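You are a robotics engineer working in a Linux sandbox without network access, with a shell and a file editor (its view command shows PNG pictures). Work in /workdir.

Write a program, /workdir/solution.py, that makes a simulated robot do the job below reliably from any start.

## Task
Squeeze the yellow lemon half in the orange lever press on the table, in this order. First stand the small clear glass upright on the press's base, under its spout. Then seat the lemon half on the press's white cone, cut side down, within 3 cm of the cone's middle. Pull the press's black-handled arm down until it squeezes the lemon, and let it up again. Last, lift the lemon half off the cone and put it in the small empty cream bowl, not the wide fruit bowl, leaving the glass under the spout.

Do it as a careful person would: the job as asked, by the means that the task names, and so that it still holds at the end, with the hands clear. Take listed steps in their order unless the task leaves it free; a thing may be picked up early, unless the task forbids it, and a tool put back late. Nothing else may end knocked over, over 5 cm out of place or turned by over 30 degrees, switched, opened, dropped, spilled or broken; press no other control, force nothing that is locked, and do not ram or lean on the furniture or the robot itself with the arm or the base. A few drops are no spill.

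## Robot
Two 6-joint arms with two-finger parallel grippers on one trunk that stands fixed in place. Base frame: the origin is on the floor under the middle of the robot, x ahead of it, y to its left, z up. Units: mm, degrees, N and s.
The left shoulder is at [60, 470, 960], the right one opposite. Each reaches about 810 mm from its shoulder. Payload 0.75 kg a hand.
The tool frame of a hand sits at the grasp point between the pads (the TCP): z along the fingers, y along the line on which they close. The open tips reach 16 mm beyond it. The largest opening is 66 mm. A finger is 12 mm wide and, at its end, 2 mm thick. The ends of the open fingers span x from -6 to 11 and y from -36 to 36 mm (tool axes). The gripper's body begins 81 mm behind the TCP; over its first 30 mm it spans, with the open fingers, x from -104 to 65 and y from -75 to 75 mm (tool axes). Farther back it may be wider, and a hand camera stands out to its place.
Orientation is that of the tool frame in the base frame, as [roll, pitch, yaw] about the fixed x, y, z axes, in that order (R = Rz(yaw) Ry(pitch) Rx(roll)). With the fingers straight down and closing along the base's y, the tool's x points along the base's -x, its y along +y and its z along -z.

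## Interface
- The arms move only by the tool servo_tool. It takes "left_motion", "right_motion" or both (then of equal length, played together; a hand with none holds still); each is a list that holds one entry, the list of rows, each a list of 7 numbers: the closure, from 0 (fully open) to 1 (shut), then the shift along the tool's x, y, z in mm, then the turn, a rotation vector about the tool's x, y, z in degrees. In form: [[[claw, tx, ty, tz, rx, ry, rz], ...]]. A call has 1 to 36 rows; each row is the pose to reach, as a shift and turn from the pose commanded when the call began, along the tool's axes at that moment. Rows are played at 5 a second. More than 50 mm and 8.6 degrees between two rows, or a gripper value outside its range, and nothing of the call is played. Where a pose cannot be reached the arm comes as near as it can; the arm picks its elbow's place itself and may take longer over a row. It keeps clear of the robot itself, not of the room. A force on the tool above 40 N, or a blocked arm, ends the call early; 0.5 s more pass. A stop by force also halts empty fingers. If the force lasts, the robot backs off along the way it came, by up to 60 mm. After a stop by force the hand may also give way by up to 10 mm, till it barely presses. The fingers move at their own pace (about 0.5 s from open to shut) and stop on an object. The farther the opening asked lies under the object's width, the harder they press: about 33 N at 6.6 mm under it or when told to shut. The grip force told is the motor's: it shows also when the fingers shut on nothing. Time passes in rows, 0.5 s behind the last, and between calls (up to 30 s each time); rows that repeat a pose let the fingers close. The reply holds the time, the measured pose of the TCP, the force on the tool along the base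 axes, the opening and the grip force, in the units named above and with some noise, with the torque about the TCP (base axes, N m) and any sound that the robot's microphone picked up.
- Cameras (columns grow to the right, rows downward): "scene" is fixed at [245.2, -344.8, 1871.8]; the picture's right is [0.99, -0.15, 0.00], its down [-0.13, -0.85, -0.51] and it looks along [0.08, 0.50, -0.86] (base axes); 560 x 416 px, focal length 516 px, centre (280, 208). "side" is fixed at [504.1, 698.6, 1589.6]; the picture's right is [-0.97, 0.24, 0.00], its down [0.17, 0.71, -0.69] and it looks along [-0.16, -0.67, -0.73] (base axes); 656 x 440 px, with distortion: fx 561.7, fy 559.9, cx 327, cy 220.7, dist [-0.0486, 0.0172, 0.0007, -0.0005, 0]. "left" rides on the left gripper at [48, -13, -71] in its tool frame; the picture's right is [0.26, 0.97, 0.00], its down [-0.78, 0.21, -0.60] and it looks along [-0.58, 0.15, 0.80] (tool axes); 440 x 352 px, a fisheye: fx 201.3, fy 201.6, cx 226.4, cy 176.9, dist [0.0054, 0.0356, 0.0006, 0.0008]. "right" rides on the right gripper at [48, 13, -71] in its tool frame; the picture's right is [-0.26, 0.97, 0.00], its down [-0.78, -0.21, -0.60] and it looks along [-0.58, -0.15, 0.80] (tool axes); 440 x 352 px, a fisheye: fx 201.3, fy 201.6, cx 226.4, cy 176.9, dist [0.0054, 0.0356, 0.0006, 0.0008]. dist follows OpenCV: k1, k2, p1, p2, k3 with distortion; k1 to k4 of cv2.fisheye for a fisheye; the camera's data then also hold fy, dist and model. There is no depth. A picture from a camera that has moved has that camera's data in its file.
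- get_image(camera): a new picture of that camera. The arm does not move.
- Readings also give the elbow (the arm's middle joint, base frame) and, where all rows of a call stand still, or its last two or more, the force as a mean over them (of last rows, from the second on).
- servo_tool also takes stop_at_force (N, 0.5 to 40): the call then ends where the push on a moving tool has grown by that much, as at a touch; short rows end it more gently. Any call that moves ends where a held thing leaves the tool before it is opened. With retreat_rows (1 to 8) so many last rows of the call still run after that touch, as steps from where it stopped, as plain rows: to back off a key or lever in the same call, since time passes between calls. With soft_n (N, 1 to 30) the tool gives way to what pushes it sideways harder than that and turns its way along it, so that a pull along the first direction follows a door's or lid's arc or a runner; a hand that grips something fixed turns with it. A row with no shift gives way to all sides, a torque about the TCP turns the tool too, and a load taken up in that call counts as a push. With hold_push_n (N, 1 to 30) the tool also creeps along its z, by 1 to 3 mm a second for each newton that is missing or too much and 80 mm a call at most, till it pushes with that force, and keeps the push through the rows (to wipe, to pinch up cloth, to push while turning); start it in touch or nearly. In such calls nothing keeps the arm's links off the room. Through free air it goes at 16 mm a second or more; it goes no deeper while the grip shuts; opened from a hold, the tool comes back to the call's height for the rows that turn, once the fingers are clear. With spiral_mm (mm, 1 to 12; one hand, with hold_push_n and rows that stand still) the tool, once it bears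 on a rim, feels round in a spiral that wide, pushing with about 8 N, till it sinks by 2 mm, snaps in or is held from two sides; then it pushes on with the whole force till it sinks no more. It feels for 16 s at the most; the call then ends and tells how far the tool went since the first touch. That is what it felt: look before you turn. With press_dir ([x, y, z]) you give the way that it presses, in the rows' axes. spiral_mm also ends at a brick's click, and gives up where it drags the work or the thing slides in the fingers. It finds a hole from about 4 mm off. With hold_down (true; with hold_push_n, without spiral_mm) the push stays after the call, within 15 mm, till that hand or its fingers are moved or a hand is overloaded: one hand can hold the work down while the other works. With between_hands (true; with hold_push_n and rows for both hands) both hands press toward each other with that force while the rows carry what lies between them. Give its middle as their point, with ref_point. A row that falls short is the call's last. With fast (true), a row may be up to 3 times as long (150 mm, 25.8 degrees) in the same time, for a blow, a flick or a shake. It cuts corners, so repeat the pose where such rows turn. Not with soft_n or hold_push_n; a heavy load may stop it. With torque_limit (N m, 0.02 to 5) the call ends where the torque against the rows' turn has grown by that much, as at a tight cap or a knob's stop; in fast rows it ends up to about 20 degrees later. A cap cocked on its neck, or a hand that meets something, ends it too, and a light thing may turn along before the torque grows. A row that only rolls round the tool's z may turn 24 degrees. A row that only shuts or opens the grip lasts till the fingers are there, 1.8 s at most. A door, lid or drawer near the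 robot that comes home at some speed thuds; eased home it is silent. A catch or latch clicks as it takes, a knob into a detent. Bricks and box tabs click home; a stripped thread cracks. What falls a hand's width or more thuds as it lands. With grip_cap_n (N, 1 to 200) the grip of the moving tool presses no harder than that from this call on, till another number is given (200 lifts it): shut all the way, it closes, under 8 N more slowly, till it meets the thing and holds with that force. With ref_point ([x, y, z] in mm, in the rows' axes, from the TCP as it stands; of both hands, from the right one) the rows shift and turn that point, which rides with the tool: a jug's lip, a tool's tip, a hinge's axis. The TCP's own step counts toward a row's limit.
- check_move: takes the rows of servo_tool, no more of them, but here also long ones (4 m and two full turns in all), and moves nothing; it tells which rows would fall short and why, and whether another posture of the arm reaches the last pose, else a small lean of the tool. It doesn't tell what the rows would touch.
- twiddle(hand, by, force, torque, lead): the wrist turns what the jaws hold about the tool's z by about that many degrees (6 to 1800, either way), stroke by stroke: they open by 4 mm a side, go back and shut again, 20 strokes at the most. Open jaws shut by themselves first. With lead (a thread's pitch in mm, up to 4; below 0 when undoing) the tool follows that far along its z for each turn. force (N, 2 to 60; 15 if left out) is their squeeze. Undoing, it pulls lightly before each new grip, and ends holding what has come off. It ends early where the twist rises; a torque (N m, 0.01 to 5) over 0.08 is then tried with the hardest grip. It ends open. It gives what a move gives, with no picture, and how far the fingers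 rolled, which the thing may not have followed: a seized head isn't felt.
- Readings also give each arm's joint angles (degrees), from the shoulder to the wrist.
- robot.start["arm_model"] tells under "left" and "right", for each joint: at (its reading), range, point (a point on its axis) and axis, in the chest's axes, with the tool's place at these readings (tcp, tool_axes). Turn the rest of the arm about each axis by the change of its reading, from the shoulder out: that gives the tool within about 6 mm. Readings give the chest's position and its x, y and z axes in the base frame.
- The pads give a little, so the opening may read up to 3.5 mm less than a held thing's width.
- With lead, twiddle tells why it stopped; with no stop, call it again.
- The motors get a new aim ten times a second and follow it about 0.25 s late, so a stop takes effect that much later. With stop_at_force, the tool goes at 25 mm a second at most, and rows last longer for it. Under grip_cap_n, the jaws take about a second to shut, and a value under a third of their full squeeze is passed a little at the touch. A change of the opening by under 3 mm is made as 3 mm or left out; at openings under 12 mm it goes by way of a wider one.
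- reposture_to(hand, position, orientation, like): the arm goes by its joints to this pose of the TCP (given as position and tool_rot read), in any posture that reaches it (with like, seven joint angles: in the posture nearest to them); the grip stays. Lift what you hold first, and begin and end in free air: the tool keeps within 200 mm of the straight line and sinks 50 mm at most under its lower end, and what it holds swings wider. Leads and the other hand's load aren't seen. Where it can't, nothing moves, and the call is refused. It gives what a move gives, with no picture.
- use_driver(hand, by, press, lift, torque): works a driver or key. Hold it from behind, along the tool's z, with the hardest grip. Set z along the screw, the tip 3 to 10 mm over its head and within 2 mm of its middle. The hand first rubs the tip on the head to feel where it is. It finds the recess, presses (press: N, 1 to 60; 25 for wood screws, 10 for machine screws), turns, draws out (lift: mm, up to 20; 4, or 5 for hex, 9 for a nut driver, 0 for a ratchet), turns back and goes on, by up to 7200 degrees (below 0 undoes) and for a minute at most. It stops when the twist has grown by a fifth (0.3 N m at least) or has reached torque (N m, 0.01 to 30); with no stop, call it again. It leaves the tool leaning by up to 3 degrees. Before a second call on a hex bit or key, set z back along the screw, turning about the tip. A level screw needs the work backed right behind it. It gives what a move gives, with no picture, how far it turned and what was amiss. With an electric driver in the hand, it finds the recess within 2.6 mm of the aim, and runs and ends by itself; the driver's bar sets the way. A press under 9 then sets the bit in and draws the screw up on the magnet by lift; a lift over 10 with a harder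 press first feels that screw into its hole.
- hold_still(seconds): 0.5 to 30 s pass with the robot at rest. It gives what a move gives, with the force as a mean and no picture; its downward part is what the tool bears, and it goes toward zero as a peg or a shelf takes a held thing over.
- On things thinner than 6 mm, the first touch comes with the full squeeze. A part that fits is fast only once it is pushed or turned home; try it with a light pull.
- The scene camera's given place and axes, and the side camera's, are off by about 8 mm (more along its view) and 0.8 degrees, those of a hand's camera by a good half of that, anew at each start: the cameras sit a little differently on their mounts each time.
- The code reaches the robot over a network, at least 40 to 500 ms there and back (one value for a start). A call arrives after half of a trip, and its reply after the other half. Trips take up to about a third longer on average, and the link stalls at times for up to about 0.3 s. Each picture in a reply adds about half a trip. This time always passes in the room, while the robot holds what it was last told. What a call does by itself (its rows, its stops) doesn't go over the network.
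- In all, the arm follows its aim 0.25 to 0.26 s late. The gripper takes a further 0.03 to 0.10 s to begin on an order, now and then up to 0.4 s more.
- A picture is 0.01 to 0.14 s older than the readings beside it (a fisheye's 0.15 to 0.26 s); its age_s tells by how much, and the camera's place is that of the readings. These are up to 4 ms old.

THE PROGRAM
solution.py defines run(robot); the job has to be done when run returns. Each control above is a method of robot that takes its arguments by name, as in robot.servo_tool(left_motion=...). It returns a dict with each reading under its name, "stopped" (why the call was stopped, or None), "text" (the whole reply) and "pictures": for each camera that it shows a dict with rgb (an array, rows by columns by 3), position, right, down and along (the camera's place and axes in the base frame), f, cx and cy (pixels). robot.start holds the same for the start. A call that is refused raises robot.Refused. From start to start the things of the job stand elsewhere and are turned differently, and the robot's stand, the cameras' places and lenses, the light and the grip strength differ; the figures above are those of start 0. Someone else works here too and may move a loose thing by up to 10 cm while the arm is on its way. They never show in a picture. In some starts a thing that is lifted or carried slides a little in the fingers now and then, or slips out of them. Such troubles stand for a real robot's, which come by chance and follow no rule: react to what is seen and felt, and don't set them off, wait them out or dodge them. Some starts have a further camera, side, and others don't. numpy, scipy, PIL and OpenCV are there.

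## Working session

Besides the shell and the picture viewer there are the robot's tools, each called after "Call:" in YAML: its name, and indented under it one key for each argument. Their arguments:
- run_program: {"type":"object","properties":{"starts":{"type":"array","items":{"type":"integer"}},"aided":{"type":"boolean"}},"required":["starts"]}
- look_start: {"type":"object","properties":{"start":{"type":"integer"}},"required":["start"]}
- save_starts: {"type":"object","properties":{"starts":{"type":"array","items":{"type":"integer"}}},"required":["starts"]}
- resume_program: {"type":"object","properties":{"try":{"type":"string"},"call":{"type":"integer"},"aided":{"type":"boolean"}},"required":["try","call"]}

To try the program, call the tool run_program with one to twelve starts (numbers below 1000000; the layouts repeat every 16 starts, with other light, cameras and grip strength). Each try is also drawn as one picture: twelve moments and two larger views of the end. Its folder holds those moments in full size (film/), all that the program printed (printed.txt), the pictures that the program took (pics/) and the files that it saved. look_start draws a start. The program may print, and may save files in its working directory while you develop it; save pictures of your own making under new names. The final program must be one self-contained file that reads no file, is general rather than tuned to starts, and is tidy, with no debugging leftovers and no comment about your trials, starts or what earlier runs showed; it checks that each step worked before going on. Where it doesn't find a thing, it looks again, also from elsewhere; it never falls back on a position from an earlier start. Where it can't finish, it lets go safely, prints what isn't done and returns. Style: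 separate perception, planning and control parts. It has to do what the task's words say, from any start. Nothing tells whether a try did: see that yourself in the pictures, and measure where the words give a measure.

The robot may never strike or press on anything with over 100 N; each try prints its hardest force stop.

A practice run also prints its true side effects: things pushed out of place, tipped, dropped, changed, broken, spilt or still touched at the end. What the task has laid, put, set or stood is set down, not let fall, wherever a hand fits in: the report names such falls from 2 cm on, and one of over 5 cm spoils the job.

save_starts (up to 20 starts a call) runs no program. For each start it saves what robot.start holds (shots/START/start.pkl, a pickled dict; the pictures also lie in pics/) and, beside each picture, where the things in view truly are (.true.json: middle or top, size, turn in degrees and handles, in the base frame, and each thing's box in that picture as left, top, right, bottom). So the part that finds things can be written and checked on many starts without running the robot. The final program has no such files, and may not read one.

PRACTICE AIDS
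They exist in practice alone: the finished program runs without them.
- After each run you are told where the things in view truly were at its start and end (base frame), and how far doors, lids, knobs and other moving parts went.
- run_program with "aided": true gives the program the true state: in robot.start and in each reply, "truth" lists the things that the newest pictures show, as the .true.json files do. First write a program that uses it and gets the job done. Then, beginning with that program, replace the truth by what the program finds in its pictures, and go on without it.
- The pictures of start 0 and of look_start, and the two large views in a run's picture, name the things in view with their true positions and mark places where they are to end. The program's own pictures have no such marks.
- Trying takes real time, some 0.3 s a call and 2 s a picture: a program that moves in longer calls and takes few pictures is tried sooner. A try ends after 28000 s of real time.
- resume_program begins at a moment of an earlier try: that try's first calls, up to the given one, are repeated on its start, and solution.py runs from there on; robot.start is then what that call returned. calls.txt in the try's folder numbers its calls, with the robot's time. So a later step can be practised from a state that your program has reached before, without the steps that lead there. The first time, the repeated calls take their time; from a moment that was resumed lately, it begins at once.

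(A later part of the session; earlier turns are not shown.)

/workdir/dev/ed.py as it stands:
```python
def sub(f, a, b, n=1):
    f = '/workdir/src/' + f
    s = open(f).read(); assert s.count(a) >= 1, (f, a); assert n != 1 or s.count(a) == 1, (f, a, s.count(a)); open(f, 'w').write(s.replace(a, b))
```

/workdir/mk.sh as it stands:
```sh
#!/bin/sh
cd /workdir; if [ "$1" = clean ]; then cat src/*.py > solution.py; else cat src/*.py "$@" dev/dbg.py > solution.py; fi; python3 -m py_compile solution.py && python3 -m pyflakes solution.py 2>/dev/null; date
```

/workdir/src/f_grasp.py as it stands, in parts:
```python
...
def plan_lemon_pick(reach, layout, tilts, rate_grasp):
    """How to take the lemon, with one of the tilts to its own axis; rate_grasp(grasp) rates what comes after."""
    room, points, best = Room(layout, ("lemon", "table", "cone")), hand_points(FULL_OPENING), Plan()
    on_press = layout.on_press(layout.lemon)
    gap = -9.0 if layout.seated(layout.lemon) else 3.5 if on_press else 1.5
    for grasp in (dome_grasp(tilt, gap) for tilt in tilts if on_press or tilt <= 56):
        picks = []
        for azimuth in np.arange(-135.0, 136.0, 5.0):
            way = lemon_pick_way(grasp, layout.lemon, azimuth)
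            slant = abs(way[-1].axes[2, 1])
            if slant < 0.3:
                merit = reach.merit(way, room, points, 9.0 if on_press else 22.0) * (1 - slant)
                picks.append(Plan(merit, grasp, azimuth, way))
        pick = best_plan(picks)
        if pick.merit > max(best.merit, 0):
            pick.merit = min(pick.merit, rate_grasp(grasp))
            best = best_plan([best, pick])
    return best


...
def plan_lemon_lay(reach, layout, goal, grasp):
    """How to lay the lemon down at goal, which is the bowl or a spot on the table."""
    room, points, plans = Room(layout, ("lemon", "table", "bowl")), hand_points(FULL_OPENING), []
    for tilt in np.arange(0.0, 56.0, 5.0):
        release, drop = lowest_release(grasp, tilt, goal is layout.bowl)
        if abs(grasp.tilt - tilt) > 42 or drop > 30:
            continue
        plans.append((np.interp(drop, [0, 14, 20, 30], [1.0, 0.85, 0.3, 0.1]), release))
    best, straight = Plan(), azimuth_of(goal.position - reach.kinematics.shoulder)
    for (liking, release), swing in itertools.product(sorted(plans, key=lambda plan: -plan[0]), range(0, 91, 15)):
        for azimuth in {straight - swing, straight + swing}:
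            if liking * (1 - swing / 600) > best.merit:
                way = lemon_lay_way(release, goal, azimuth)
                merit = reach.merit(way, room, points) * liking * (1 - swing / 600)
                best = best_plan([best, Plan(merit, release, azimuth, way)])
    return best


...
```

View /workdir/runs/013_start10/film.png

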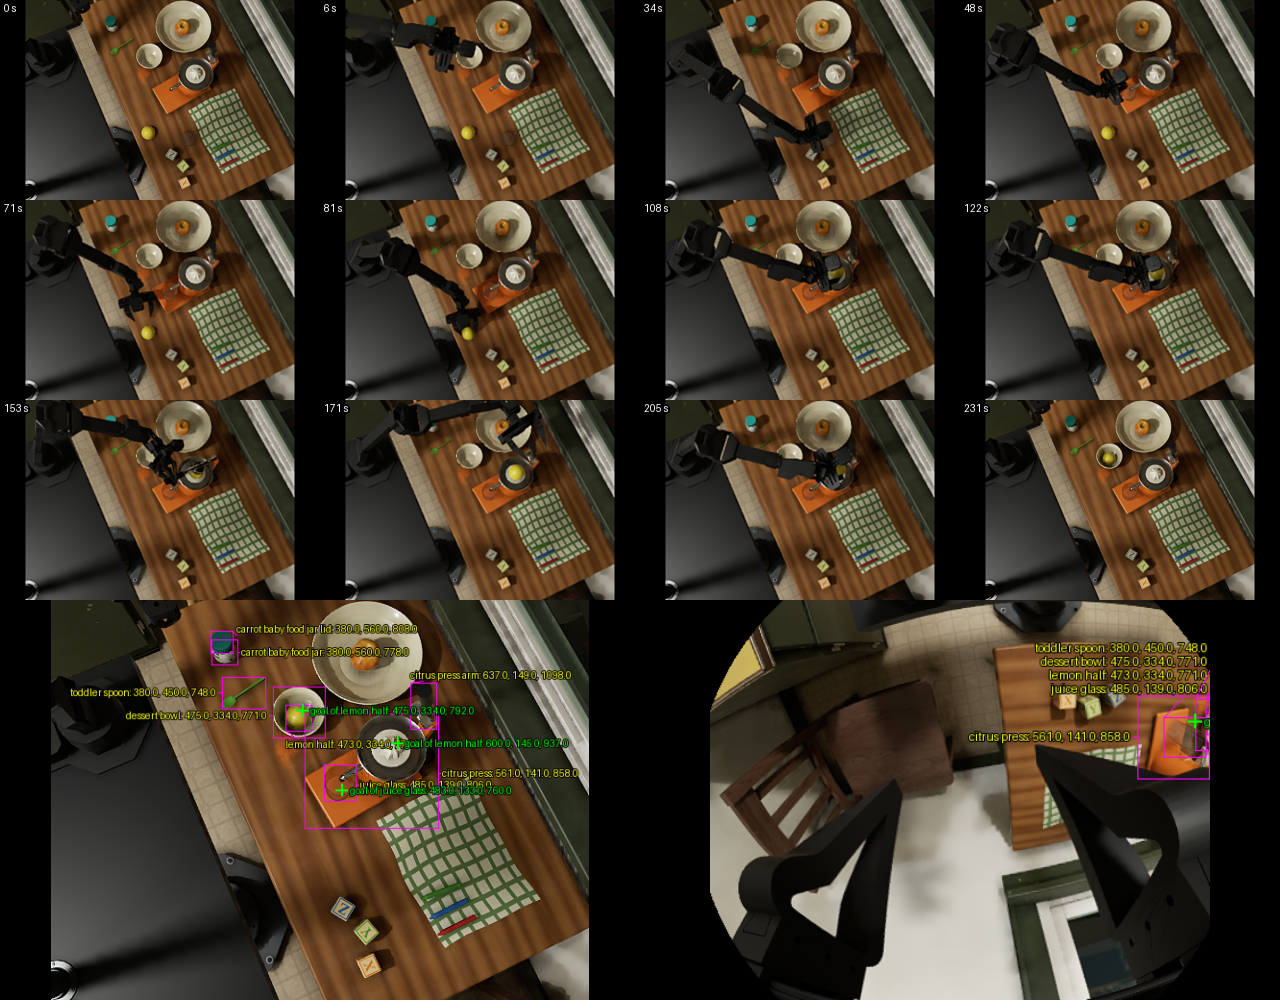

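```bash
cd /workdir/dev; python3 - <<'EOF'
from ed import sub
sub('f_grasp.py', "gap = -9.0 if", "gap = -4.0 if")
sub('f_grasp.py', "np.interp(drop, [0, 14, 20, 30], [1.0, 0.85, 0.3, 0.1])", "np.interp(drop, [0, 18, 22, 30], [1.0, 0.85, 0.4, 0.1])")
EOF
cd ..; ./mk.sh; cd dev; python3 t13.py 3
```

```text
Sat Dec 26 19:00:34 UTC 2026
3 l 0.77 t46 s1 az20>20 z860 [5.3s] | lemon 0.94 t52 az-95>-10 (0.94) | lever 0.78 [6.6s] | off 0.85 t40 az0 bowl 0.85 t5 drop 17.5 [8.4s]
```

Call:
run_program:
  starts: [0,2,3,5,6,7,8,9,11,12,14,15]
  aided: true

```text
start 0: the program ran to its end; ended at 199 s after 100 calls; force stops 0; side effects: none; picture: runs/014_start0/film.png
truly, at the start (base frame, mm): juice glass middle [418.0, -98.0, 790.0], turned -31.0 degrees; juice spout stand top [373.0, 100.0, 760.0], turned -90.0 degrees; lemon half middle [287.0, -57.0, 763.0], turned -178.0 degrees; citrus press middle [451.0, 100.0, 858.0], turned -90.0 degrees; citrus press arm middle [528.0, 100.0, 1098.0], turned to -0.0 degrees (shut 0.0, open 78.0); dessert bowl middle [402.0, 258.0, 771.0], turned 82.0 degrees; carrot baby food jar lid middle [330.0, 510.0, 808.0], turned -90.0 degrees; carrot baby food jar middle [330.0, 510.0, 778.0], turned -90.0 degrees; toddler spoon middle [330.0, 400.0, 748.0], turned 102.0 degrees; letter block middle [330.0, -290.0, 765.0], turned 90.0 degrees
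truly, at the end (base frame, mm): juice glass middle [359.0, 97.0, 806.0], turned -40.0 degrees; juice spout stand top [373.0, 98.0, 760.0], turned -89.0 degrees; lemon half middle [397.0, 260.0, 772.0], turned -103.0 degrees; citrus press middle [450.0, 99.0, 858.0], turned -89.0 degrees; citrus press arm middle [527.0, 100.0, 1098.0], turned to -0.0 degrees (shut 0.0, open 78.0); dessert bowl middle [402.0, 258.0, 771.0], turned 82.0 degrees; carrot baby food jar lid middle [330.0, 510.0, 808.0], turned -90.0 degrees; carrot baby food jar middle [330.0, 510.0, 778.0], turned -90.0 degrees; toddler spoon middle [330.0, 400.0, 748.0], turned 102.0 degrees; letter block middle [330.0, -290.0, 765.0], turned 90.0 degrees
truly, parts that move: citrus press arm turns from 0 (shut) to 78 (open) degrees: -0 at the start, -0 to 62.7 on the way, -0 at the end; reamer cone slides from 0 (shut) to 4 (open) mm: -0 at the start, -0 to 4 on the way, -0 at the end; nook window sash slides from 0 (shut) to 470 (open) mm: -0 at the start, -0 to -0 on the way, -0 at the end
cpu 36 calls 100

start 2: the program ran to its end; ended at 213 s after 91 calls; force stops 0; side effects: none; picture: runs/014_start2/film.png
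truly, at the start (base frame, mm): juice glass middle [482.0, -9.0, 790.0], turned -99.0 degrees; juice spout stand top [486.0, 142.0, 760.0], turned -86.0 degrees; lemon half middle [293.0, 13.0, 763.0], turned 100.0 degrees; citrus press middle [564.0, 148.0, 858.0], turned -86.0 degrees; citrus press arm middle [641.0, 153.0, 1098.0], turned to -0.0 degrees (shut 0.0, open 78.0); dessert bowl middle [411.0, 324.0, 771.0], turned 29.0 degrees; carrot baby food jar lid middle [380.0, 560.0, 808.0], turned -90.0 degrees; carrot baby food jar middle [380.0, 560.0, 778.0], turned -90.0 degrees; toddler spoon middle [380.0, 450.0, 748.0], turned 102.0 degrees
truly, at the end (base frame, mm): juice glass middle [476.0, 147.0, 806.0], turned -89.0 degrees; juice spout stand top [487.0, 144.0, 760.0], turned -86.0 degrees; lemon half middle [408.0, 326.0, 772.0], turned 178.0 degrees; citrus press middle [564.0, 149.0, 858.0], turned -86.0 degrees; citrus press arm middle [641.0, 154.0, 1098.0], turned to -0.0 degrees (shut 0.0, open 78.0); dessert bowl middle [411.0, 324.0, 771.0], turned 29.0 degrees; carrot baby food jar lid middle [380.0, 560.0, 808.0], turned -90.0 degrees; carrot baby food jar middle [380.0, 560.0, 778.0], turned -90.0 degrees; toddler spoon middle [380.0, 450.0, 748.0], turned 102.0 degrees
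truly, parts that move: citrus press arm turns from 0 (shut) to 78 (open) degrees: -0 at the start, -0 to 62.8 on the way, -0 at the end; reamer cone slides from 0 (shut) to 4 (open) mm: -0 at the start, -0 to 4 on the way, -0 at the end; nook window sash slides from 0 (shut) to 470 (open) mm: -0 at the start, -0 to -0 on the way, -0 at the end
cpu 39 calls 91

start 3: the program ran to its end; ended at 230 s after 99 calls; force stops 0; side effects: none; picture: runs/014_start3/film.png
truly, at the start (base frame, mm): juice glass middle [430.0, 1.0, 790.0], turned 94.0 degrees; juice spout stand top [440.0, 128.0, 760.0], turned -92.0 degrees; lemon half middle [291.0, 23.0, 763.0], turned 55.0 degrees; citrus press middle [518.0, 126.0, 858.0], turned -92.0 degrees; citrus press arm middle [595.0, 123.0, 1098.0], turned to -0.0 degrees (shut 0.0, open 78.0); dessert bowl middle [376.0, 316.0, 771.0], turned -19.0 degrees; carrot baby food jar lid middle [380.0, 560.0, 808.0], turned -90.0 degrees; carrot baby food jar middle [380.0, 560.0, 778.0], turned -90.0 degrees; toddler spoon middle [380.0, 450.0, 748.0], turned 102.0 degrees
truly, at the end (base frame, mm): juice glass middle [432.0, 129.0, 806.0], turned 103.0 degrees; juice spout stand top [440.0, 128.0, 760.0], turned -92.0 degrees; lemon half middle [371.0, 319.0, 772.0], turned 124.0 degrees; citrus press middle [518.0, 126.0, 858.0], turned -92.0 degrees; citrus press arm middle [595.0, 123.0, 1098.0], turned to -0.0 degrees (shut 0.0, open 78.0); dessert bowl middle [376.0, 316.0, 771.0], turned -19.0 degrees; carrot baby food jar lid middle [380.0, 560.0, 808.0], turned -90.0 degrees; carrot baby food jar middle [380.0, 560.0, 778.0], turned -90.0 degrees; toddler spoon middle [380.0, 450.0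, 748.0], turned 102.0 degrees
truly, parts that move: citrus press arm turns from 0 (shut) to 78 (open) degrees: -0 at the start, -0 to 62.9 on the way, -0 at the end; reamer cone slides from 0 (shut) to 4 (open) mm: -0 at the start, -0 to 4 on the way, -0 at the end; nook window sash slides from 0 (shut) to 470 (open) mm: -0 at the start, -0 to -0 on the way, -0 at the end
cpu 38 calls 99

start 5: the program ran to its end; ended at 178 s after 89 calls; force stops 0; side effects: none; picture: runs/014_start5/film.png
truly, at the start (base frame, mm): juice glass middle [463.0, -63.0, 790.0], turned -57.0 degrees; juice spout stand top [423.0, 100.0, 760.0], turned -90.0 degrees; lemon half middle [284.0, -184.0, 763.0], turned -98.0 degrees; citrus press middle [501.0, 100.0, 858.0], turned -90.0 degrees; citrus press arm middle [578.0, 100.0, 1098.0], turned to -0.0 degrees (shut 0.0, open 78.0); dessert bowl middle [450.0, 264.0, 771.0], turned -163.0 degrees; carrot baby food jar lid middle [380.0, 510.0, 808.0], turned -90.0 degrees; carrot baby food jar middle [380.0, 510.0, 778.0], turned -90.0 degrees; toddler spoon middle [380.0, 400.0, 748.0], turned 102.0 degrees; letter block middle [380.0, -290.0, 765.0], turned 90.0 degrees
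truly, at the end (base frame, mm): juice glass middle [420.0, 97.0, 806.0], turned -49.0 degrees; juice spout stand top [422.0, 97.0, 760.0], turned -89.0 degrees; lemon half middle [446.0, 267.0, 772.0], turned -49.0 degrees; citrus press middle [500.0, 98.0, 858.0], turned -89.0 degrees; citrus press arm middle [577.0, 100.0, 1098.0], turned to -0.0 degrees (shut 0.0, open 78.0); dessert bowl middle [450.0, 264.0, 771.0], turned -163.0 degrees; carrot baby food jar lid middle [380.0, 510.0, 808.0], turned -90.0 degrees; carrot baby food jar middle [380.0, 510.0, 778.0], turned -90.0 degrees; toddler spoon middle [380.0, 400.0, 748.0], turned 102.0 degrees; letter block middle [380.0, -290.0, 765.0], turned 90.0 degrees
truly, parts that move: citrus press arm turns from 0 (shut) to 78 (open) degrees: -0 at the start, -0 to 63 on the way, -0 at the end; reamer cone slides from 0 (shut) to 4 (open) mm: -0 at the start, -0 to 4 on the way, -0 at the end; nook window sash slides from 0 (shut) to 470 (open) mm: -0 at the start, -0 to -0 on the way, -0 at the end
cpu 29 calls 89

start 6: the program ran to its end; ended at 231 s after 104 calls; force stops 0; side effects: none; picture: runs/014_start6/film.png
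truly, at the start (base frame, mm): juice glass middle [480.0, -183.0, 790.0], turned 31.0 degrees; juice spout stand top [396.0, 58.0, 760.0], turned -91.0 degrees; lemon half middle [295.0, -183.0, 763.0], turned 95.0 degrees; citrus press middle [474.0, 56.0, 858.0], turned -91.0 degrees; citrus press arm middle [551.0, 55.0, 1098.0], turned to -0.0 degrees (shut 0.0, open 78.0); dessert bowl middle [388.0, 234.0, 771.0], turned 89.0 degrees; carrot baby food jar lid middle [380.0, 460.0, 808.0], turned -90.0 degrees; carrot baby food jar middle [380.0, 460.0, 778.0], turned -90.0 degrees; letter block middle [380.0, -340.0, 765.0], turned 90.0 degrees; toddler spoon middle [380.0, 350.0, 748.0], turned 102.0 degrees
truly, at the end (base frame, mm): juice glass middle [383.0, 61.0, 806.0], turned 34.0 degrees; juice spout stand top [396.0, 57.0, 760.0], turned -91.0 degrees; lemon half middle [383.0, 239.0, 773.0], turned 123.0 degrees; citrus press middle [474.0, 56.0, 858.0], turned -91.0 degrees; citrus press arm middle [550.0, 55.0, 1098.0], turned to -0.0 degrees (shut 0.0, open 78.0); dessert bowl middle [388.0, 234.0, 771.0], turned 89.0 degrees; carrot baby food jar lid middle [380.0, 460.0, 808.0], turned -90.0 degrees; carrot baby food jar middle [380.0, 460.0, 778.0], turned -90.0 degrees; letter block middle [380.0, -340.0, 765.0], turned 90.0 degrees; toddler spoon middle [380.0, 350.0, 748.0], turned 102.0 degrees
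truly, parts that move: citrus press arm turns from 0 (shut) to 78 (open) degrees: -0 at the start, -0 to 63.1 on the way, -0 at the end; reamer cone slides from 0 (shut) to 4 (open) mm: -0 at the start, -0 to 4 on the way, -0 at the end; right table drawer slides from 0 (shut) to 260 (open) mm: 0 at the start, 0 to 0 on the way, 0 at the end; nook window sash slides from 0 (shut) to 470 (open) mm: -0 at the start, -0 to -0 on the way, -0 at the end
cpu 34 calls 104

start 7: the program ran to its end; ended at 275 s after 118 calls; force stops 1, the hardest at 40 N; side effects: juice glass tipped; lemon half was dropped, not set down; picture: runs/014_start7/film.png
truly, at the start (base frame, mm): juice glass middle [408.0, 29.0, 790.0], turned -110.0 degrees; juice spout stand top [373.0, 200.0, 760.0], turned -90.0 degrees; lemon half middle [295.0, 44.0, 763.0], turned 69.0 degrees; citrus press middle [451.0, 200.0, 858.0], turned -90.0 degrees; citrus press arm middle [528.0, 200.0, 1098.0], turned to -0.0 degrees (shut 0.0, open 78.0); dessert bowl middle [339.0, 364.0, 771.0], turned 76.0 degrees; carrot baby food jar lid middle [330.0, 610.0, 808.0], turned -90.0 degrees; reamer cone middle [490.0, 200.0, 914.0], slid to -0.0 (shut 0.0, open 4.0); toddler spoon middle [330.0, 500.0, 748.0], turned 102.0 degrees; carrot baby food jar middle [330.0, 610.0, 778.0], turned -90.0 degrees
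truly, at the end (base frame, mm): juice glass middle [383.0, 177.0, 792.0], turned 157.0 degrees; juice spout stand top [373.0, 200.0, 760.0], turned -90.0 degrees; lemon half middle [314.0, 438.0, 764.0], turned -53.0 degrees; citrus press middle [451.0, 200.0, 858.0], turned -90.0 degrees; citrus press arm middle [528.0, 200.0, 1098.0], turned to -0.0 degrees (shut 0.0, open 78.0); dessert bowl middle [340.0, 363.0, 771.0], turned 77.0 degrees; carrot baby food jar lid middle [330.0, 610.0, 808.0], turned -90.0 degrees; reamer cone middle [490.0, 200.0, 914.0], slid to -0.0 (shut 0.0, open 4.0); toddler spoon middle [330.0, 500.0, 748.0], turned 102.0 degrees; carrot baby food jar middle [330.0, 610.0, 778.0], turned -90.0 degrees
truly, parts that move: citrus press arm turns from 0 (shut) to 78 (open) degrees: -0 at the start, -0 to -0 on the way, -0 at the end; reamer cone slides from 0 (shut) to 4 (open) mm: -0 at the start, -0 to -0 on the way, -0 at the end; right table drawer slides from 0 (shut) to 260 (open) mm: 0 at the start, 0 to 0 on the way, 0 at the end; left table drawer slides from 0 (shut) to 260 (open) mm: 0 at the start, 0 to 0 on the way, 0 at the end
seat_lemon: the left arm was stopped: stopped in row 8 (left hand): the force on the tool passed its limit at 40 N (the readings are from after the stop); the commanded pose is now the measured one
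seat_lemon: the press is not where it was
seat_lemon: the left arm was stopped: stopped in row 4 (left hand): the held thing left the tool; the commanded pose is now the measured one
seat_lemon: the lemon was not found
seat_lemon: the lemon was not found
seat_lemon: the lemon was not found
Not done: seat the lemon half on the cone; squeeze the lemon half; put the lemon half in the small bowl (the lemon was not found).
cpu 63 calls 118

start 8: the program ran to its end; ended at 198 s after 98 calls; force stops 0; side effects: none; picture: runs/014_start8/film.png
truly, at the start (base frame, mm): juice glass middle [441.0, -23.0, 790.0], turned -22.0 degrees; juice spout stand top [423.0, 150.0, 760.0], turned -90.0 degrees; lemon half middle [339.0, -33.0, 763.0], turned -77.0 degrees; citrus press middle [501.0, 150.0, 858.0], turned -90.0 degrees; citrus press arm middle [578.0, 150.0, 1098.0], turned to -0.0 degrees (shut 0.0, open 78.0); dessert bowl middle [440.0, 315.0, 771.0], turned -70.0 degrees; carrot baby food jar lid middle [380.0, 560.0, 808.0], turned -90.0 degrees; carrot baby food jar middle [380.0, 560.0, 778.0], turned -90.0 degrees; toddler spoon middle [380.0, 450.0, 748.0], turned 102.0 degrees
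truly, at the end (base frame, mm): juice glass middle [416.0, 145.0, 806.0], turned -29.0 degrees; juice spout stand top [423.0, 150.0, 760.0], turned -90.0 degrees; lemon half middle [438.0, 317.0, 771.0], turned -40.0 degrees; citrus press middle [501.0, 150.0, 858.0], turned -90.0 degrees; citrus press arm middle [578.0, 150.0, 1098.0], turned to -0.0 degrees (shut 0.0, open 78.0); dessert bowl middle [440.0, 315.0, 771.0], turned -70.0 degrees; carrot baby food jar lid middle [380.0, 560.0, 808.0], turned -90.0 degrees; carrot baby food jar middle [380.0, 560.0, 778.0], turned -90.0 degrees; toddler spoon middle [380.0, 450.0, 748.0], turned 102.0 degrees
truly, parts that move: citrus press arm turns from 0 (shut) to 78 (open) degrees: -0 at the start, -0 to 62.8 on the way, -0 at the end; reamer cone slides from 0 (shut) to 4 (open) mm: -0 at the start, -0 to 4 on the way, -0 at the end; nook window sash slides from 0 (shut) to 470 (open) mm: -0 at the start, -0 to -0 on the way, -0 at the end
cpu 40 calls 98

start 9: the program ran to its end; ended at 220 s after 103 calls; force stops 0; side effects: none; picture: runs/014_start9/film.png
truly, at the start (base frame, mm): juice glass middle [473.0, -101.0, 790.0], turned 103.0 degrees; juice spout stand top [423.0, 100.0, 760.0], turned -90.0 degrees; lemon half middle [313.0, 24.0, 763.0], turned -117.0 degrees; citrus press middle [501.0, 100.0, 858.0], turned -90.0 degrees; citrus press arm middle [578.0, 100.0, 1098.0], turned to -0.0 degrees (shut 0.0, open 78.0); dessert bowl middle [333.0, 290.0, 771.0], turned -86.0 degrees; carrot baby food jar lid middle [380.0, 510.0, 808.0], turned -90.0 degrees; carrot baby food jar middle [380.0, 510.0, 778.0], turned -90.0 degrees; toddler spoon middle [380.0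, 400.0, 748.0], turned 102.0 degrees; letter block middle [380.0, -290.0, 765.0], turned 90.0 degrees
truly, at the end (base frame, mm): juice glass middle [414.0, 98.0, 806.0], turned 148.0 degrees; juice spout stand top [423.0, 99.0, 760.0], turned -90.0 degrees; lemon half middle [332.0, 294.0, 772.0], turned -63.0 degrees; citrus press middle [501.0, 99.0, 858.0], turned -90.0 degrees; citrus press arm middle [577.0, 100.0, 1098.0], turned to -0.0 degrees (shut 0.0, open 78.0); dessert bowl middle [333.0, 290.0, 771.0], turned -86.0 degrees; carrot baby food jar lid middle [380.0, 510.0, 808.0], turned -90.0 degrees; carrot baby food jar middle [380.0, 510.0, 778.0], turned -90.0 degrees; toddler spoon middle [380.0, 400.0, 748.0], turned 102.0 degrees; letter block middle [380.0, -290.0, 765.0], turned 90.0 degrees
truly, parts that move: citrus press arm turns from 0 (shut) to 78 (open) degrees: -0 at the start, -0 to 62.9 on the way, -0 at the end; reamer cone slides from 0 (shut) to 4 (open) mm: -0 at the start, -0 to 4 on the way, -0 at the end; left table drawer slides from 0 (shut) to 260 (open) mm: 0 at the start, 0 to 0 on the way, 0 at the end; right table drawer slides from 0 (shut) to 260 (open) mm: 0 at the start, 0 to 0 on the way, 0 at the end; nook window sash slides from 0 (shut) to 470 (open) mm: -0 at the start, -0 to -0 on the way, -0 at the end
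seat_lemon: the press is not where it was
seat_lemon: the press is not where it was
cpu 38 calls 103

start 11: the program ran to its end; ended at 228 s after 110 calls; force stops 0; side effects: none; picture: runs/014_start11/film.png
truly, at the start (base frame, mm): juice glass middle [487.0, -121.0, 790.0], turned -175.0 degrees; juice spout stand top [423.0, 100.0, 760.0], turned -90.0 degrees; lemon half middle [417.0, -28.0, 763.0], turned -17.0 degrees; citrus press middle [501.0, 100.0, 858.0], turned -90.0 degrees; citrus press arm middle [578.0, 100.0, 1098.0], turned to -0.0 degrees (shut 0.0, open 78.0); dessert bowl middle [464.0, 261.0, 771.0], turned 75.0 degrees; carrot baby food jar lid middle [380.0, 510.0, 808.0], turned -90.0 degrees; carrot baby food jar middle [380.0, 510.0, 778.0], turned -90.0 degrees; toddler spoon middle [380.0, 400.0, 748.0], turned 102.0 degrees; letter block middle [380.0, -290.0, 765.0], turned 90.0 degrees
truly, at the end (base frame, mm): juice glass middle [402.0, 93.0, 806.0], turned -155.0 degrees; juice spout stand top [423.0, 100.0, 760.0], turned -90.0 degrees; lemon half middle [466.0, 266.0, 772.0], turned -123.0 degrees; citrus press middle [501.0, 100.0, 858.0], turned -90.0 degrees; citrus press arm middle [578.0, 100.0, 1098.0], turned to -0.0 degrees (shut 0.0, open 78.0); dessert bowl middle [464.0, 261.0, 771.0], turned 75.0 degrees; carrot baby food jar lid middle [380.0, 510.0, 808.0], turned -90.0 degrees; carrot baby food jar middle [380.0, 510.0, 778.0], turned -90.0 degrees; toddler spoon middle [380.0, 400.0, 748.0], turned 102.0 degrees; letter block middle [380.0, -290.0, 765.0], turned 90.0 degrees
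truly, parts that move: citrus press arm turns from 0 (shut) to 78 (open) degrees: -0 at the start, -0 to 62.8 on the way, -0 at the end; reamer cone slides from 0 (shut) to 4 (open) mm: -0 at the start, -0 to 4 on the way, -0 at the end; nook window sash slides from 0 (shut) to 470 (open) mm: -0 at the start, -0 to -0 on the way, -0 at the end
cpu 39 calls 110

start 12: the program ran to its end; ended at 357 s after 183 calls; force stops 0; side effects: none; picture: runs/014_start12/film.png
truly, at the start (base frame, mm): juice glass middle [467.0, -83.0, 790.0], turned -83.0 degrees; juice spout stand top [423.0, 100.0, 760.0], turned -90.0 degrees; lemon half middle [371.0, -25.0, 763.0], turned 111.0 degrees; citrus press middle [501.0, 100.0, 858.0], turned -90.0 degrees; citrus press arm middle [578.0, 100.0, 1098.0], turned to -0.0 degrees (shut 0.0, open 78.0); dessert bowl middle [326.0, 273.0, 771.0], turned 13.0 degrees; carrot baby food jar lid middle [380.0, 510.0, 808.0], turned -90.0 degrees; carrot baby food jar middle [380.0, 510.0, 778.0], turned -90.0 degrees; toddler spoon middle [380.0, 400.0, 748.0], turned 102.0 degrees; letter block middle [380.0, -290.0, 765.0], turned 90.0 degrees
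truly, at the end (base frame, mm): juice glass middle [418.0, 82.0, 806.0], turned -115.0 degrees; juice spout stand top [423.0, 101.0, 760.0], turned -90.0 degrees; lemon half middle [324.0, 276.0, 772.0], turned 32.0 degrees; citrus press middle [501.0, 100.0, 858.0], turned -90.0 degrees; citrus press arm middle [577.0, 100.0, 1098.0], turned to -0.0 degrees (shut 0.0, open 78.0); dessert bowl middle [326.0, 273.0, 771.0], turned 13.0 degrees; carrot baby food jar lid middle [380.0, 510.0, 808.0], turned -90.0 degrees; carrot baby food jar middle [380.0, 510.0, 778.0], turned -90.0 degrees; toddler spoon middle [380.0, 400.0, 748.0], turned 102.0 degrees; letter block middle [380.0, -290.0, 765.0], turned 90.0 degrees
truly, parts that move: citrus press arm turns from 0 (shut) to 78 (open) degrees: -0 at the start, -0 to 75.5 on the way, -0 at the end; reamer cone slides from 0 (shut) to 4 (open) mm: -0 at the start, -0 to 4 on the way, -0 at the end; nook window sash slides from 0 (shut) to 470 (open) mm: -0 at the start, -0 to -0 on the way, -0 at the end; right table drawer slides from 0 (shut) to 260 (open) mm: 0 at the start, 0 to 0 on the way, 0 at the end; left table drawer slides from 0 (shut) to 260 (open) mm: 0 at the start, 0 to 0 on the way, 0 at the end
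cpu 61 calls 183

start 14: the program ran to its end; ended at 218 s after 95 calls; force stops 0; side effects: none; picture: runs/014_start14/film.png
truly, at the start (base frame, mm): juice glass middle [419.0, 82.0, 790.0], turned 8.0 degrees; juice spout stand top [485.0, 267.0, 760.0], turned -100.0 degrees; lemon half middle [300.0, 131.0, 763.0], turned 176.0 degrees; citrus press middle [562.0, 253.0, 858.0], turned -100.0 degrees; citrus press arm middle [638.0, 240.0, 1098.0], turned to -0.0 degrees (shut 0.0, open 78.0); dessert bowl middle [395.0, 421.0, 771.0], turned -3.0 degrees; carrot baby food jar lid middle [380.0, 660.0, 808.0], turned -90.0 degrees; toddler spoon middle [380.0, 550.0, 748.0], turned 102.0 degrees; carrot baby food jar middle [380.0, 660.0, 778.0], turned -90.0 degrees; reamer cone middle [601.0, 247.0, 914.0], slid to -0.0 (shut 0.0, open 4.0)
truly, at the end (base frame, mm): juice glass middle [478.0, 264.0, 806.0], turned 14.0 degrees; juice spout stand top [485.0, 267.0, 760.0], turned -100.0 degrees; lemon half middle [392.0, 421.0, 772.0], turned -65.0 degrees; citrus press middle [562.0, 253.0, 858.0], turned -100.0 degrees; citrus press arm middle [638.0, 240.0, 1098.0], turned to -0.0 degrees (shut 0.0, open 78.0); dessert bowl middle [395.0, 421.0, 771.0], turned -3.0 degrees; carrot baby food jar lid middle [380.0, 660.0, 808.0], turned -90.0 degrees; toddler spoon middle [380.0, 550.0, 748.0], turned 102.0 degrees; carrot baby food jar middle [380.0, 660.0, 778.0], turned -90.0 degrees; reamer cone middle [601.0, 247.0, 914.0], slid to -0.0 (shut 0.0, open 4.0)
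truly, parts that move: citrus press arm turns from 0 (shut) to 78 (open) degrees: -0 at the start, -0 to 63.2 on the way, -0 at the end; reamer cone slides from 0 (shut) to 4 (open) mm: -0 at the start, -0 to 4 on the way, -0 at the end; nook window sash slides from 0 (shut) to 470 (open) mm: -0 at the start, -0 to -0 on the way, -0 at the end
cpu 39 calls 95

start 15: the program ran to its end; ended at 234 s after 106 calls; force stops 0; side effects: none; picture: runs/014_start15/film.png
truly, at the start (base frame, mm): juice glass middle [487.0, -65.0, 790.0], turned 1.0 degrees; juice spout stand top [423.0, 150.0, 760.0], turned -90.0 degrees; lemon half middle [291.0, 87.0, 763.0], turned 125.0 degrees; citrus press middle [501.0, 150.0, 858.0], turned -90.0 degrees; citrus press arm middle [578.0, 150.0, 1098.0], turned to -0.0 degrees (shut 0.0, open 78.0); dessert bowl middle [360.0, 308.0, 771.0], turned -79.0 degrees; carrot baby food jar lid middle [380.0, 560.0, 808.0], turned -90.0 degrees; carrot baby food jar middle [380.0, 560.0, 778.0], turned -90.0 degrees; toddler spoon middle [380.0, 450.0, 748.0], turned 102.0 degrees
truly, at the end (base frame, mm): juice glass middle [412.0, 149.0, 806.0], turned 11.0 degrees; juice spout stand top [423.0, 148.0, 760.0], turned -90.0 degrees; lemon half middle [355.0, 312.0, 773.0], turned 18.0 degrees; citrus press middle [501.0, 149.0, 858.0], turned -90.0 degrees; citrus press arm middle [577.0, 150.0, 1098.0], turned to -0.0 degrees (shut 0.0, open 78.0); dessert bowl middle [360.0, 308.0, 771.0], turned -79.0 degrees; carrot baby food jar lid middle [380.0, 560.0, 808.0], turned -90.0 degrees; carrot baby food jar middle [380.0, 560.0, 778.0], turned -90.0 degrees; toddler spoon middle [380.0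, 450.0, 748.0], turned 102.0 degrees
truly, parts that move: citrus press arm turns from 0 (shut) to 78 (open) degrees: -0 at the start, -0 to 63.1 on the way, -0 at the end; reamer cone slides from 0 (shut) to 4 (open) mm: -0 at the start, -0 to 4 on the way, -0 at the end; nook window sash slides from 0 (shut) to 470 (open) mm: -0 at the start, -0 to -0 on the way, -0 at the end; left table drawer slides from 0 (shut) to 260 (open) mm: 0 at the start, 0 to 0 on the way, 0 at the end; right table drawer slides from 0 (shut) to 260 (open) mm: 0 at the start, 0 to 0 on the way, 0 at the end
cpu 39 calls 106
```

```bash
cd /workdir; awk '/STEP stand_glass/{f=1} f' runs/014_start7/dbg.txt | cut -c1-220 | head -110
```

```text
STEP stand_glass
PLAN plan_glass_pick 0.77 tilt 46 y -32 az 10
PLAN plan_glass_pick 0.77 tilt 46 y -32 az 10
  #4 t=25.0 l _come_near.travel r26 p=[352.9, -14.8, 909.9] F=[-5.0, 20.7, 0.8] w=66.0 gf=0.0  
  #5 view press=True 35/37 bias=[-8.1 15.7 -2.4  2.   0.3  0.7] mount=[ 0.8 -1.6 -6.5] tool=[345.    0.6 907. ]
     locate glass 46/77 shift=[-12.2  -0.7  -2. ] -> [395.8  36.3 745. ] | true [408.0, 29.0, 790.0] tilt 0 err [-0.7  2.3  0. ]
  #6 t=27.3 l _come_near.open_to r3 p=[353.3, -15.9, 910.0] F=[-5.3, 20.8, 0.6] w=29.9 gf=0.1  
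  #7 t=28.9 l _come_near.move r5 p=[395.3, -13.4, 872.3] F=[-9.1, 20.2, 2.9] w=29.9 gf=0.1  
  #8 view press=False 18/21 bias=[-8.1 15.7 -0.4  2.   0.3  0.7] mount=[ 0.8 -1.6 -6.5] tool=[387.3   2.  871.2]
     locate glass 46/74 shift=[ 2.   2.6 -1.6] -> [397.8  38.9 745. ] | true [408.0, 29.0, 790.0] tilt 0 err [1.4 5.  0. ]
PLAN plan_glass_carry 0.77 tilt 46 y -32 az 10
  #9 t=31.8 l carry_glass.move r7 p=[409.7, -7.7, 826.5] F=[-2.5, 2.7, 6.1] w=29.9 gf=0.1  
  #10 t=34.4 l carry_glass.grip r6 p=[410.5, -8.0, 825.5] F=[0.4, -3.2, 5.5] w=9.0 gf=22.6  
  #11 t=36.3 l carry_glass.move r6 p=[407.1, -6.6, 851.5] F=[1.6, 0.9, -11.2] w=5.9 gf=29.9  
  #12 view press=False 17/20 bias=[-8.1 15.7  1.1  2.   0.3  0.7] mount=[ 0.8 -1.6 -6.5] tool=[399.1   8.8 852.3] G[412.0, 32.0, 815.0]/10
  #13 t=41.0 l carry_glass.move r17 p=[324.0, 157.6, 859.3] F=[4.8, -13.1, -8.3] w=5.9 gf=30.2  
  #14 view press=True 41/44 bias=[-2.1 11.7  1.6  2.3 -0.8  1.1] mount=[ 0.8 -1.6 -6.5] tool=[321.8 168.7 860.1] G[333.0, 194.0, 824.0]/11
  #15 t=42.7 l carry_glass.move r2 p=[318.2, 161.7, 856.4] F=[4.6, -12.5, -7.8] w=5.9 gf=30.3  
  #16 view press=True 39/42 bias=[-1.8 11.5  1.5  2.3 -0.8  1. ] mount=[ 0.8 -1.6 -6.5] tool=[316.1 172.8 857.2] G[327.0, 199.0, 821.0]/10
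  #17 t=45.4 l carry_glass.move r7 p=[360.4, 162.2, 857.3] F=[-5.8, 10.0, 3.1] w=5.3 gf=27.8  
  #18 view press=True 42/46 bias=[-2.5 11.7  1.2  2.4 -0.7  1.2] mount=[ 0.8 -1.6 -6.5] tool=[358.  173.3 858.1] G[371.0, 200.0, 821.0]/13
  #19 t=48.1 l _stand_glass.move r7 p=[362.7, 160.9, 846.0] F=[-3.3, 1.3, 9.8] w=5.3 gf=27.7  
  #20 t=48.9 l _stand_glass.relax r1 p=[362.7, 160.8, 846.2] F=[-0.8, 2.7, -3.3] w=5.3 gf=27.8  
  #21 t=50.2 l _stand_glass.open_to r3 p=[362.7, 160.7, 846.3] F=[-0.6, 2.1, -4.1] w=17.4 gf=0.1  
  #22 t=52.4 l _stand_glass.move r8 p=[320.0, 149.7, 887.9] F=[2.6, -2.0, -7.2] w=17.2 gf=0.1  
  #23 t=54.1 l _stand_glass.open_to r3 p=[320.1, 149.5, 889.2] F=[3.1, -5.7, -7.3] w=66.0 gf=0.0  
  #24 t=55.5 l carry_glass.move r4 p=[280.9, 141.6, 914.9] F=[3.2, -5.5, -8.0] w=66.0 gf=0.1  
  #25 view press=True 73/80 bias=[-0.8 12.4  1.   2.  -0.9  1.2] mount=[ 0.8 -1.5 -6.5] tool=[279.7 153.6 915.3]
     locate glass 61/76 shift=[ 7.5 -7.6  0.1] -> [369.5 198.9 760.5] | true [377.0, 192.0, 806.0] tilt 0 err [ 3.4  1.8 -0.5]
END stand_glass True press [479.1 204.6 745. ] glass [369.5 198.9 760.5] lemon [284.   49.3 745. ] bowl [328.5 368.1 745. ]
STEP seat_lemon
PLAN plan_lemon_pick 0.32 tilt 44 y 0 az -80
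PLAN plan_lemon_pick 0.32 tilt 44 y 0 az -80
  #26 t=65.6 l _come_near.travel r36 p=[278.7, 95.7, 850.7] F=[2.6, -0.5, 5.2] w=66.0 gf=0.1  
  #27 t=66.5 l _come_near.travel r1 p=[278.7, 95.8, 850.2] F=[2.6, -0.2, 4.9] w=66.0 gf=0.0  
  #28 view press=False 11/12 bias=[-0.8 12.4  0.9  2.  -0.9  1.2] mount=[ 0.8 -1.6 -6.5] tool=[278.2 108.8 850.4]
     locate lemon 49/55 shift=[14.2 18.9 -5.7] -> [298.2  68.2 745. ] | true [295.0, 44.0, 763.0] tilt 0 err [14.7 18.8  0. ]
  #29 t=69.0 l _come_near.move r6 p=[297.1, 73.9, 797.7] F=[-8.0, 3.8, 17.5] w=66.0 gf=0.1  
  #30 view press=False 3/4 bias=[-0.8 12.4  6.6  2.  -0.9  1.2] mount=[ 0.8 -1.6 -6.5] tool=[296.4  86.7 803.2]
     locate lemon 45/54 shift=[-4.3 -5.3 -1.6] -> [293.9  62.9 745. ] | true [295.0, 44.0, 763.0] tilt 0 err [10.4 13.5  0. ]
  #31 t=72.2 l take_lemon.move r8 p=[297.5, 60.1, 758.5] F=[-3.9, 3.9, 1.5] w=66.0 gf=0.0 STOP stopped in row 8 (left hand): the force on the tool passed its limit at 40 N (the readings are from after the stop); the comm
PRINT seat_lemon: the left arm was stopped: stopped in row 8 (left hand): the force on the tool passed its limit at 40 N (the readings are from after the stop); the commanded pose is now the measured one
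STEP seat_lemon
PLAN plan_lemon_pick 0.07 tilt 44 y 0 az -70
STEP _shift_lemon
PLAN plan_lemon_pick 0.06 tilt 52 y 0 az -105
PLAN plan_lemon_pick 0.07 tilt 44 y 0 az -125
PLAN plan_lemon_pick 0.85 tilt 44 y 0 az -20
PLAN plan_lemon_pick 0.96 tilt 16 y 0 az -85
PLAN plan_lemon_pick 0.96 tilt 16 y 0 az -85
  #32 t=82.1 l _come_near.travel r15 p=[285.7, 105.3, 837.9] F=[-0.5, 0.8, -8.1] w=66.0 gf=0.1  EXTRA stops so far: 1, the hardest at 40 N
  #33 view press=False 19/31 bias=[-0.8 12.4  8.2  2.  -0.9  1.2] mount=[ 0.8 -1.5 -6.5] tool=[285.1 118.2 846.2]
     locate lemon 48/54 shift=[-14.5 -14.5   8.9] -> [279.4  48.3 745. ] | true [274.0, 38.0, 763.0] tilt 0 err [17.   4.9  0. ]
  #34 t=84.8 l _come_near.move r6 p=[276.7, 57.7, 792.3] F=[-5.5, 10.0, 5.5] w=66.0 gf=0.1  EXTRA stops so far: 1, the hardest at 40 N
  #35 view press=False 7/8 bias=[-0.8 12.4 -0.7  2.  -0.9  1.2] mount=[ 0.8 -1.5 -6.5] tool=[276.3  70.3 791.3]
     locate lemon 52/54 shift=[-4.4 -2.7 -0.3] -> [275.   45.6 745. ] | true [274.0, 38.0, 763.0] tilt 0 err [12.6  2.2  0. ]
  #36 t=87.5 l take_lemon.move r7 p=[277.7, 30.1, 765.7] F=[-6.9, 15.7, 9.8] w=66.0 gf=0.2  EXTRA stops so far: 1, the hardest at 40 N
  #37 t=89.9 l take_lemon.grip r6 p=[277.2, 27.7, 765.5] F=[-3.8, 5.8, 6.7] w=54.8 gf=17.7  EXTRA stops so far: 1, the hardest at 40 N
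  #38 t=91.8 l take_lemon.move r6 p=[276.8, 26.4, 797.8] F=[1.0, -1.0, -11.0] w=54.8 gf=17.4  EXTRA stops so far: 1, the hardest at 40 N
  #39 view press=False 0/0 bias=[-0.8 12.4 -0.4  2.  -0.9  1.2] mount=[ 0.8 -1.5 -6.5] tool=[276.   39.3 797.2]
     lemon_pose x1 44/46 held [ 7.8  0.1 18.6] lean f/l [-1.7 -1.2] vs cone f/l/u [ 145.9 -215.9 -155.9] | true [277.0, 35.0, 795.0] tilt 0 err [10.1  1.5  0.1]
PLAN plan_lemon_lay 0.97 tilt 20 y 0 az -54
  #40 t=94.7 l lay_lemon.travel r9 p=[314.1, -58.3, 891.8] F=[-7.8, 18.2, -1.7] w=54.8 gf=17.6  EXTRA stops so far: 1, the hardest at 40 N
  #41 view press=False 0/0 bias=[-0.8 12.4 -0.4  2.  -0.9  1.2] mount=[ 0.8 -1.5 -6.5] tool=[313.3 -45.4 891. ]
     lemon_pose x1 40/47 held [ 7.8  0.1 18.5] lean f/l [-5.   0.7] vs cone f/l/u [ 107.5 -279.6  -62.1] | true [315.0, -49.0, 888.0] tilt 2 err [8.5 0.3 0.9]
  #42 t=97.7 l lay_lemon.move r10 p=[414.2, -39.2, 835.5] F=[-14.2, 19.6, 0.4] w=54.8 gf=17.3  EXTRA stops so far: 1, the hardest at 40 N
  #43 t=100.6 l lay_lemon.move r11 p=[415.5, -41.8, 768.8] F=[-8.8, 12.7, 4.4] w=54.8 gf=17.4  EXTRA stops so far: 1, the hardest at 40 N
  #44 t=101.5 l lay_lemon.relax r1 p=[416.3, -43.2, 771.3] F=[-8.5, 13.1, -1.2] w=54.8 gf=17.6  EXTRA stops so far: 1, the hardest at 40 N
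  #45 t=102.9 l lay_lemon.open_to r3 p=[416.0, -44.3, 772.4] F=[-4.5, 5.6, -0.8] w=65.8 gf=0.0  EXTRA stops so far: 1, the hardest at 40 N
  #46 t=107.2 l lay_lemon.move r18 p=[314.5, -59.3, 899.3] F=[9.5, -19.4, -3.1] w=65.8 gf=0.0  EXTRA stops so far: 1, the hardest at 40 N
  #47 view press=False 0/0 bias=[-0.8 12.4 -0.4  2.  -0.9  1.2] mount=[ 0.8 -1.6 -6.5] tool=[313.6 -46.7 898.7]
     locate lemon 54/54 shift=[ 1.  -1.7  5.9] -> [415.  -27.7 745. ] | true [416.0, -36.0, 763.0] tilt 0 err [10.8  3.4  0. ]
END _shift_lemon None press [479.1 204.6 745. ] glass [369.5 198.9 760.5] lemon [415.  -27.7 745. ] bowl [328.5 368.1 745. ]
END seat_lemon False press [479.1 204.6 745. ] glass [369.5 198.9 760.5] lemon [415.  -27.7 745. ] bowl [328.5 368.1 745. ]
STEP seat_lemon
PLAN plan_lemon_pick 0.88 tilt 44 y 0 az -20
PLAN plan_lemon_pick 0.88 tilt 44 y 0 az -20
  #48 t=111.9 l _come_near.travel r12 p=[360.8, -21.6, 855.9] F=[6.5, -17.2, -6.4] w=65.8 gf=0.0  EXTRA stops so far: 1, the hardest at 40 N
  #49 view press=False 4/5 bias=[-0.8 12.4 -6.3  2.  -0.9  1.2] mount=[ 0.8 -1.6 -6.5] tool=[359.7  -9.2 849.1]
     locate lemon 54/55 shift=[-9.1 -2.5 -5.3] -> [405.8 -30.2 745. ] | true [416.0, -36.0, 763.0] tilt 0 err [1.7 0.9 0. ]
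  #50 t=114.4 l _come_near.move r6 p=[382.7, -35.3, 795.5] F=[-5.2, 11.8, 6.1] w=65.8 gf=0.0  EXTRA stops so far: 1, the hardest at 40 N
  #51 view press=False 0/1 bias=[-0.8 12.4 -1.   2.  -0.9  1.2] mount=[ 0.8 -1.6 -6.5] tool=[381.6 -23.  794.1]
     locate lemon 51/54 shift=[-0.7 -0.2 -1.3] -> [405.1 -30.4 745. ] | true [416.0, -36.0, 763.0] tilt 0 err [0.9 0.7 0. ]
  #52 t=116.9 l take_lemon.move r7 p=[404.4, -46.0, 770.5] F=[-8.1, 13.7, 11.3] w=65.6 gf=0.0  EXTRA stops so far: 1, the hardest at 40 N
  #53 t=119.2 l take_lemon.grip r6 p=[403.9, -48.1, 770.5] F=[-0.7, 1.0, 8.5] w=51.5 gf=17.8  EXTRA stops so far: 1, the hardest at 40 N
  #54 t=121.0 l take_lemon.move r6 p=[402.8, -46.2, 798.9] F=[7.7, -17.3, -11.4] w=51.5 gf=18.1  EXTRA stops so far: 1, the hardest at 40 N
  #55 view press=False 2/2 bias=[-0.8 12.4  0.3  2.  -0.9  1.2] mount=[ 0.8 -1.6 -6.5] tool=[401.9 -34.  798.8]
     lemon_pose x1 45/48 held [18.1 -0.1 19.3] lean f/l [0.2 0.2] vs cone f/l/u [   5.6 -252.  -160.7] | true [411.0, -40.0, 790.0] tilt 1 err [ 3.1 -0.3  0.3]
PLAN plan_lemon_seat 0.80 tilt 45 y 1 az -10
  #56 t=126.0 l seat_lemon.travel r19 p=[404.9, 205.8, 999.5] F=[7.7, -11.9, -0.5] w=48.4 gf=19.1  EXTRA stops so far: 1, the hardest at 40 N
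  #57 view press=False 17/23 bias=[-0.8 12.4  0.3  2.  -0.9  1.2] mount=[ 0.8 -1.6 -6.5] tool=[403.8 218.  999.5]
     lemon_pose x1 46/48 held [21.8  0.1 22.8] lean f/l [1.2 2.8] vs cone f/l/u [-75.7  -0.8  34.9] | true [410.0, 212.0, 983.0] tilt 4 err [5.4 0.3 2.9]
PRINT seat_lemon: the press is not where it was
STEP find_again press
  #58 t=130.8 l park.travel r17 p=[301.5, 475.6, 1152.2] F=[1.0, -1.1, -8.6] w=48.4 gf=19.1  EXTRA stops so far: 1, the hardest at 40 N
  #59 picture scene
END find_again None press [479.1 204.6 745. ] glass [369.5 198.9 760.5] lemon [405.1 -30.4 745. ] bowl [328.5 368.1 745. ]
STEP seat_lemon
PLAN plan_lemon_seat 0.82 tilt 46 y -0 az 0
  #60 t=134.9 l seat_lemon.travel r20 p=[346.8, 458.5, 1114.7] F=[3.3, -1.1, 3.5] w=0.0 gf=0.1 STOP stopped in row 4 (left hand): the held thing left the tool; the commanded pose is now the measured one EXTRA heard: thud
PRINT seat_lemon: the left arm was stopped: stopped in row 4 (left hand): the held thing left the tool; the commanded pose is now the measured one
  #61 t=136.5 l _recover.open_to r3 p=[346.8, 458.6, 1114.7] F=[0.7, -1.3, 0.6] w=65.8 gf=0.0  EXTRA stops so far: 1, the hardest at 40 N
STEP find_again lemon
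  #62 t=139.2 l overlook.travel r10 p=[287.2, 315.8, 1036.2] F=[10.2, -4.6, 4.9] w=65.8 gf=0.0  EXTRA stops so far: 1, the hardest at 40 N
  #63 view press=True 113/120 bias=[-8.2 11.5 -2.3  0.8  2.1 -0.5] mount=[ 0.8 -1.6 -6.6] tool=[ 278.4  327.  1033.6]
     lemon_pose x1 0/55 None | true [314.0, 438.0, 764.0] tilt 155
     lemon_pose x24 2/55 None | true [314.0, 438.0, 764.0] tilt 155
  #64 t=146.0 l park.travel r13 p=[302.0, 465.1, 1158.2] F=[-8.8, -1.0, -11.5] w=65.8 gf=0.1  EXTRA stops so far: 1, the hardest at 40 N
  #65 picture scene
  #66 picture side
```

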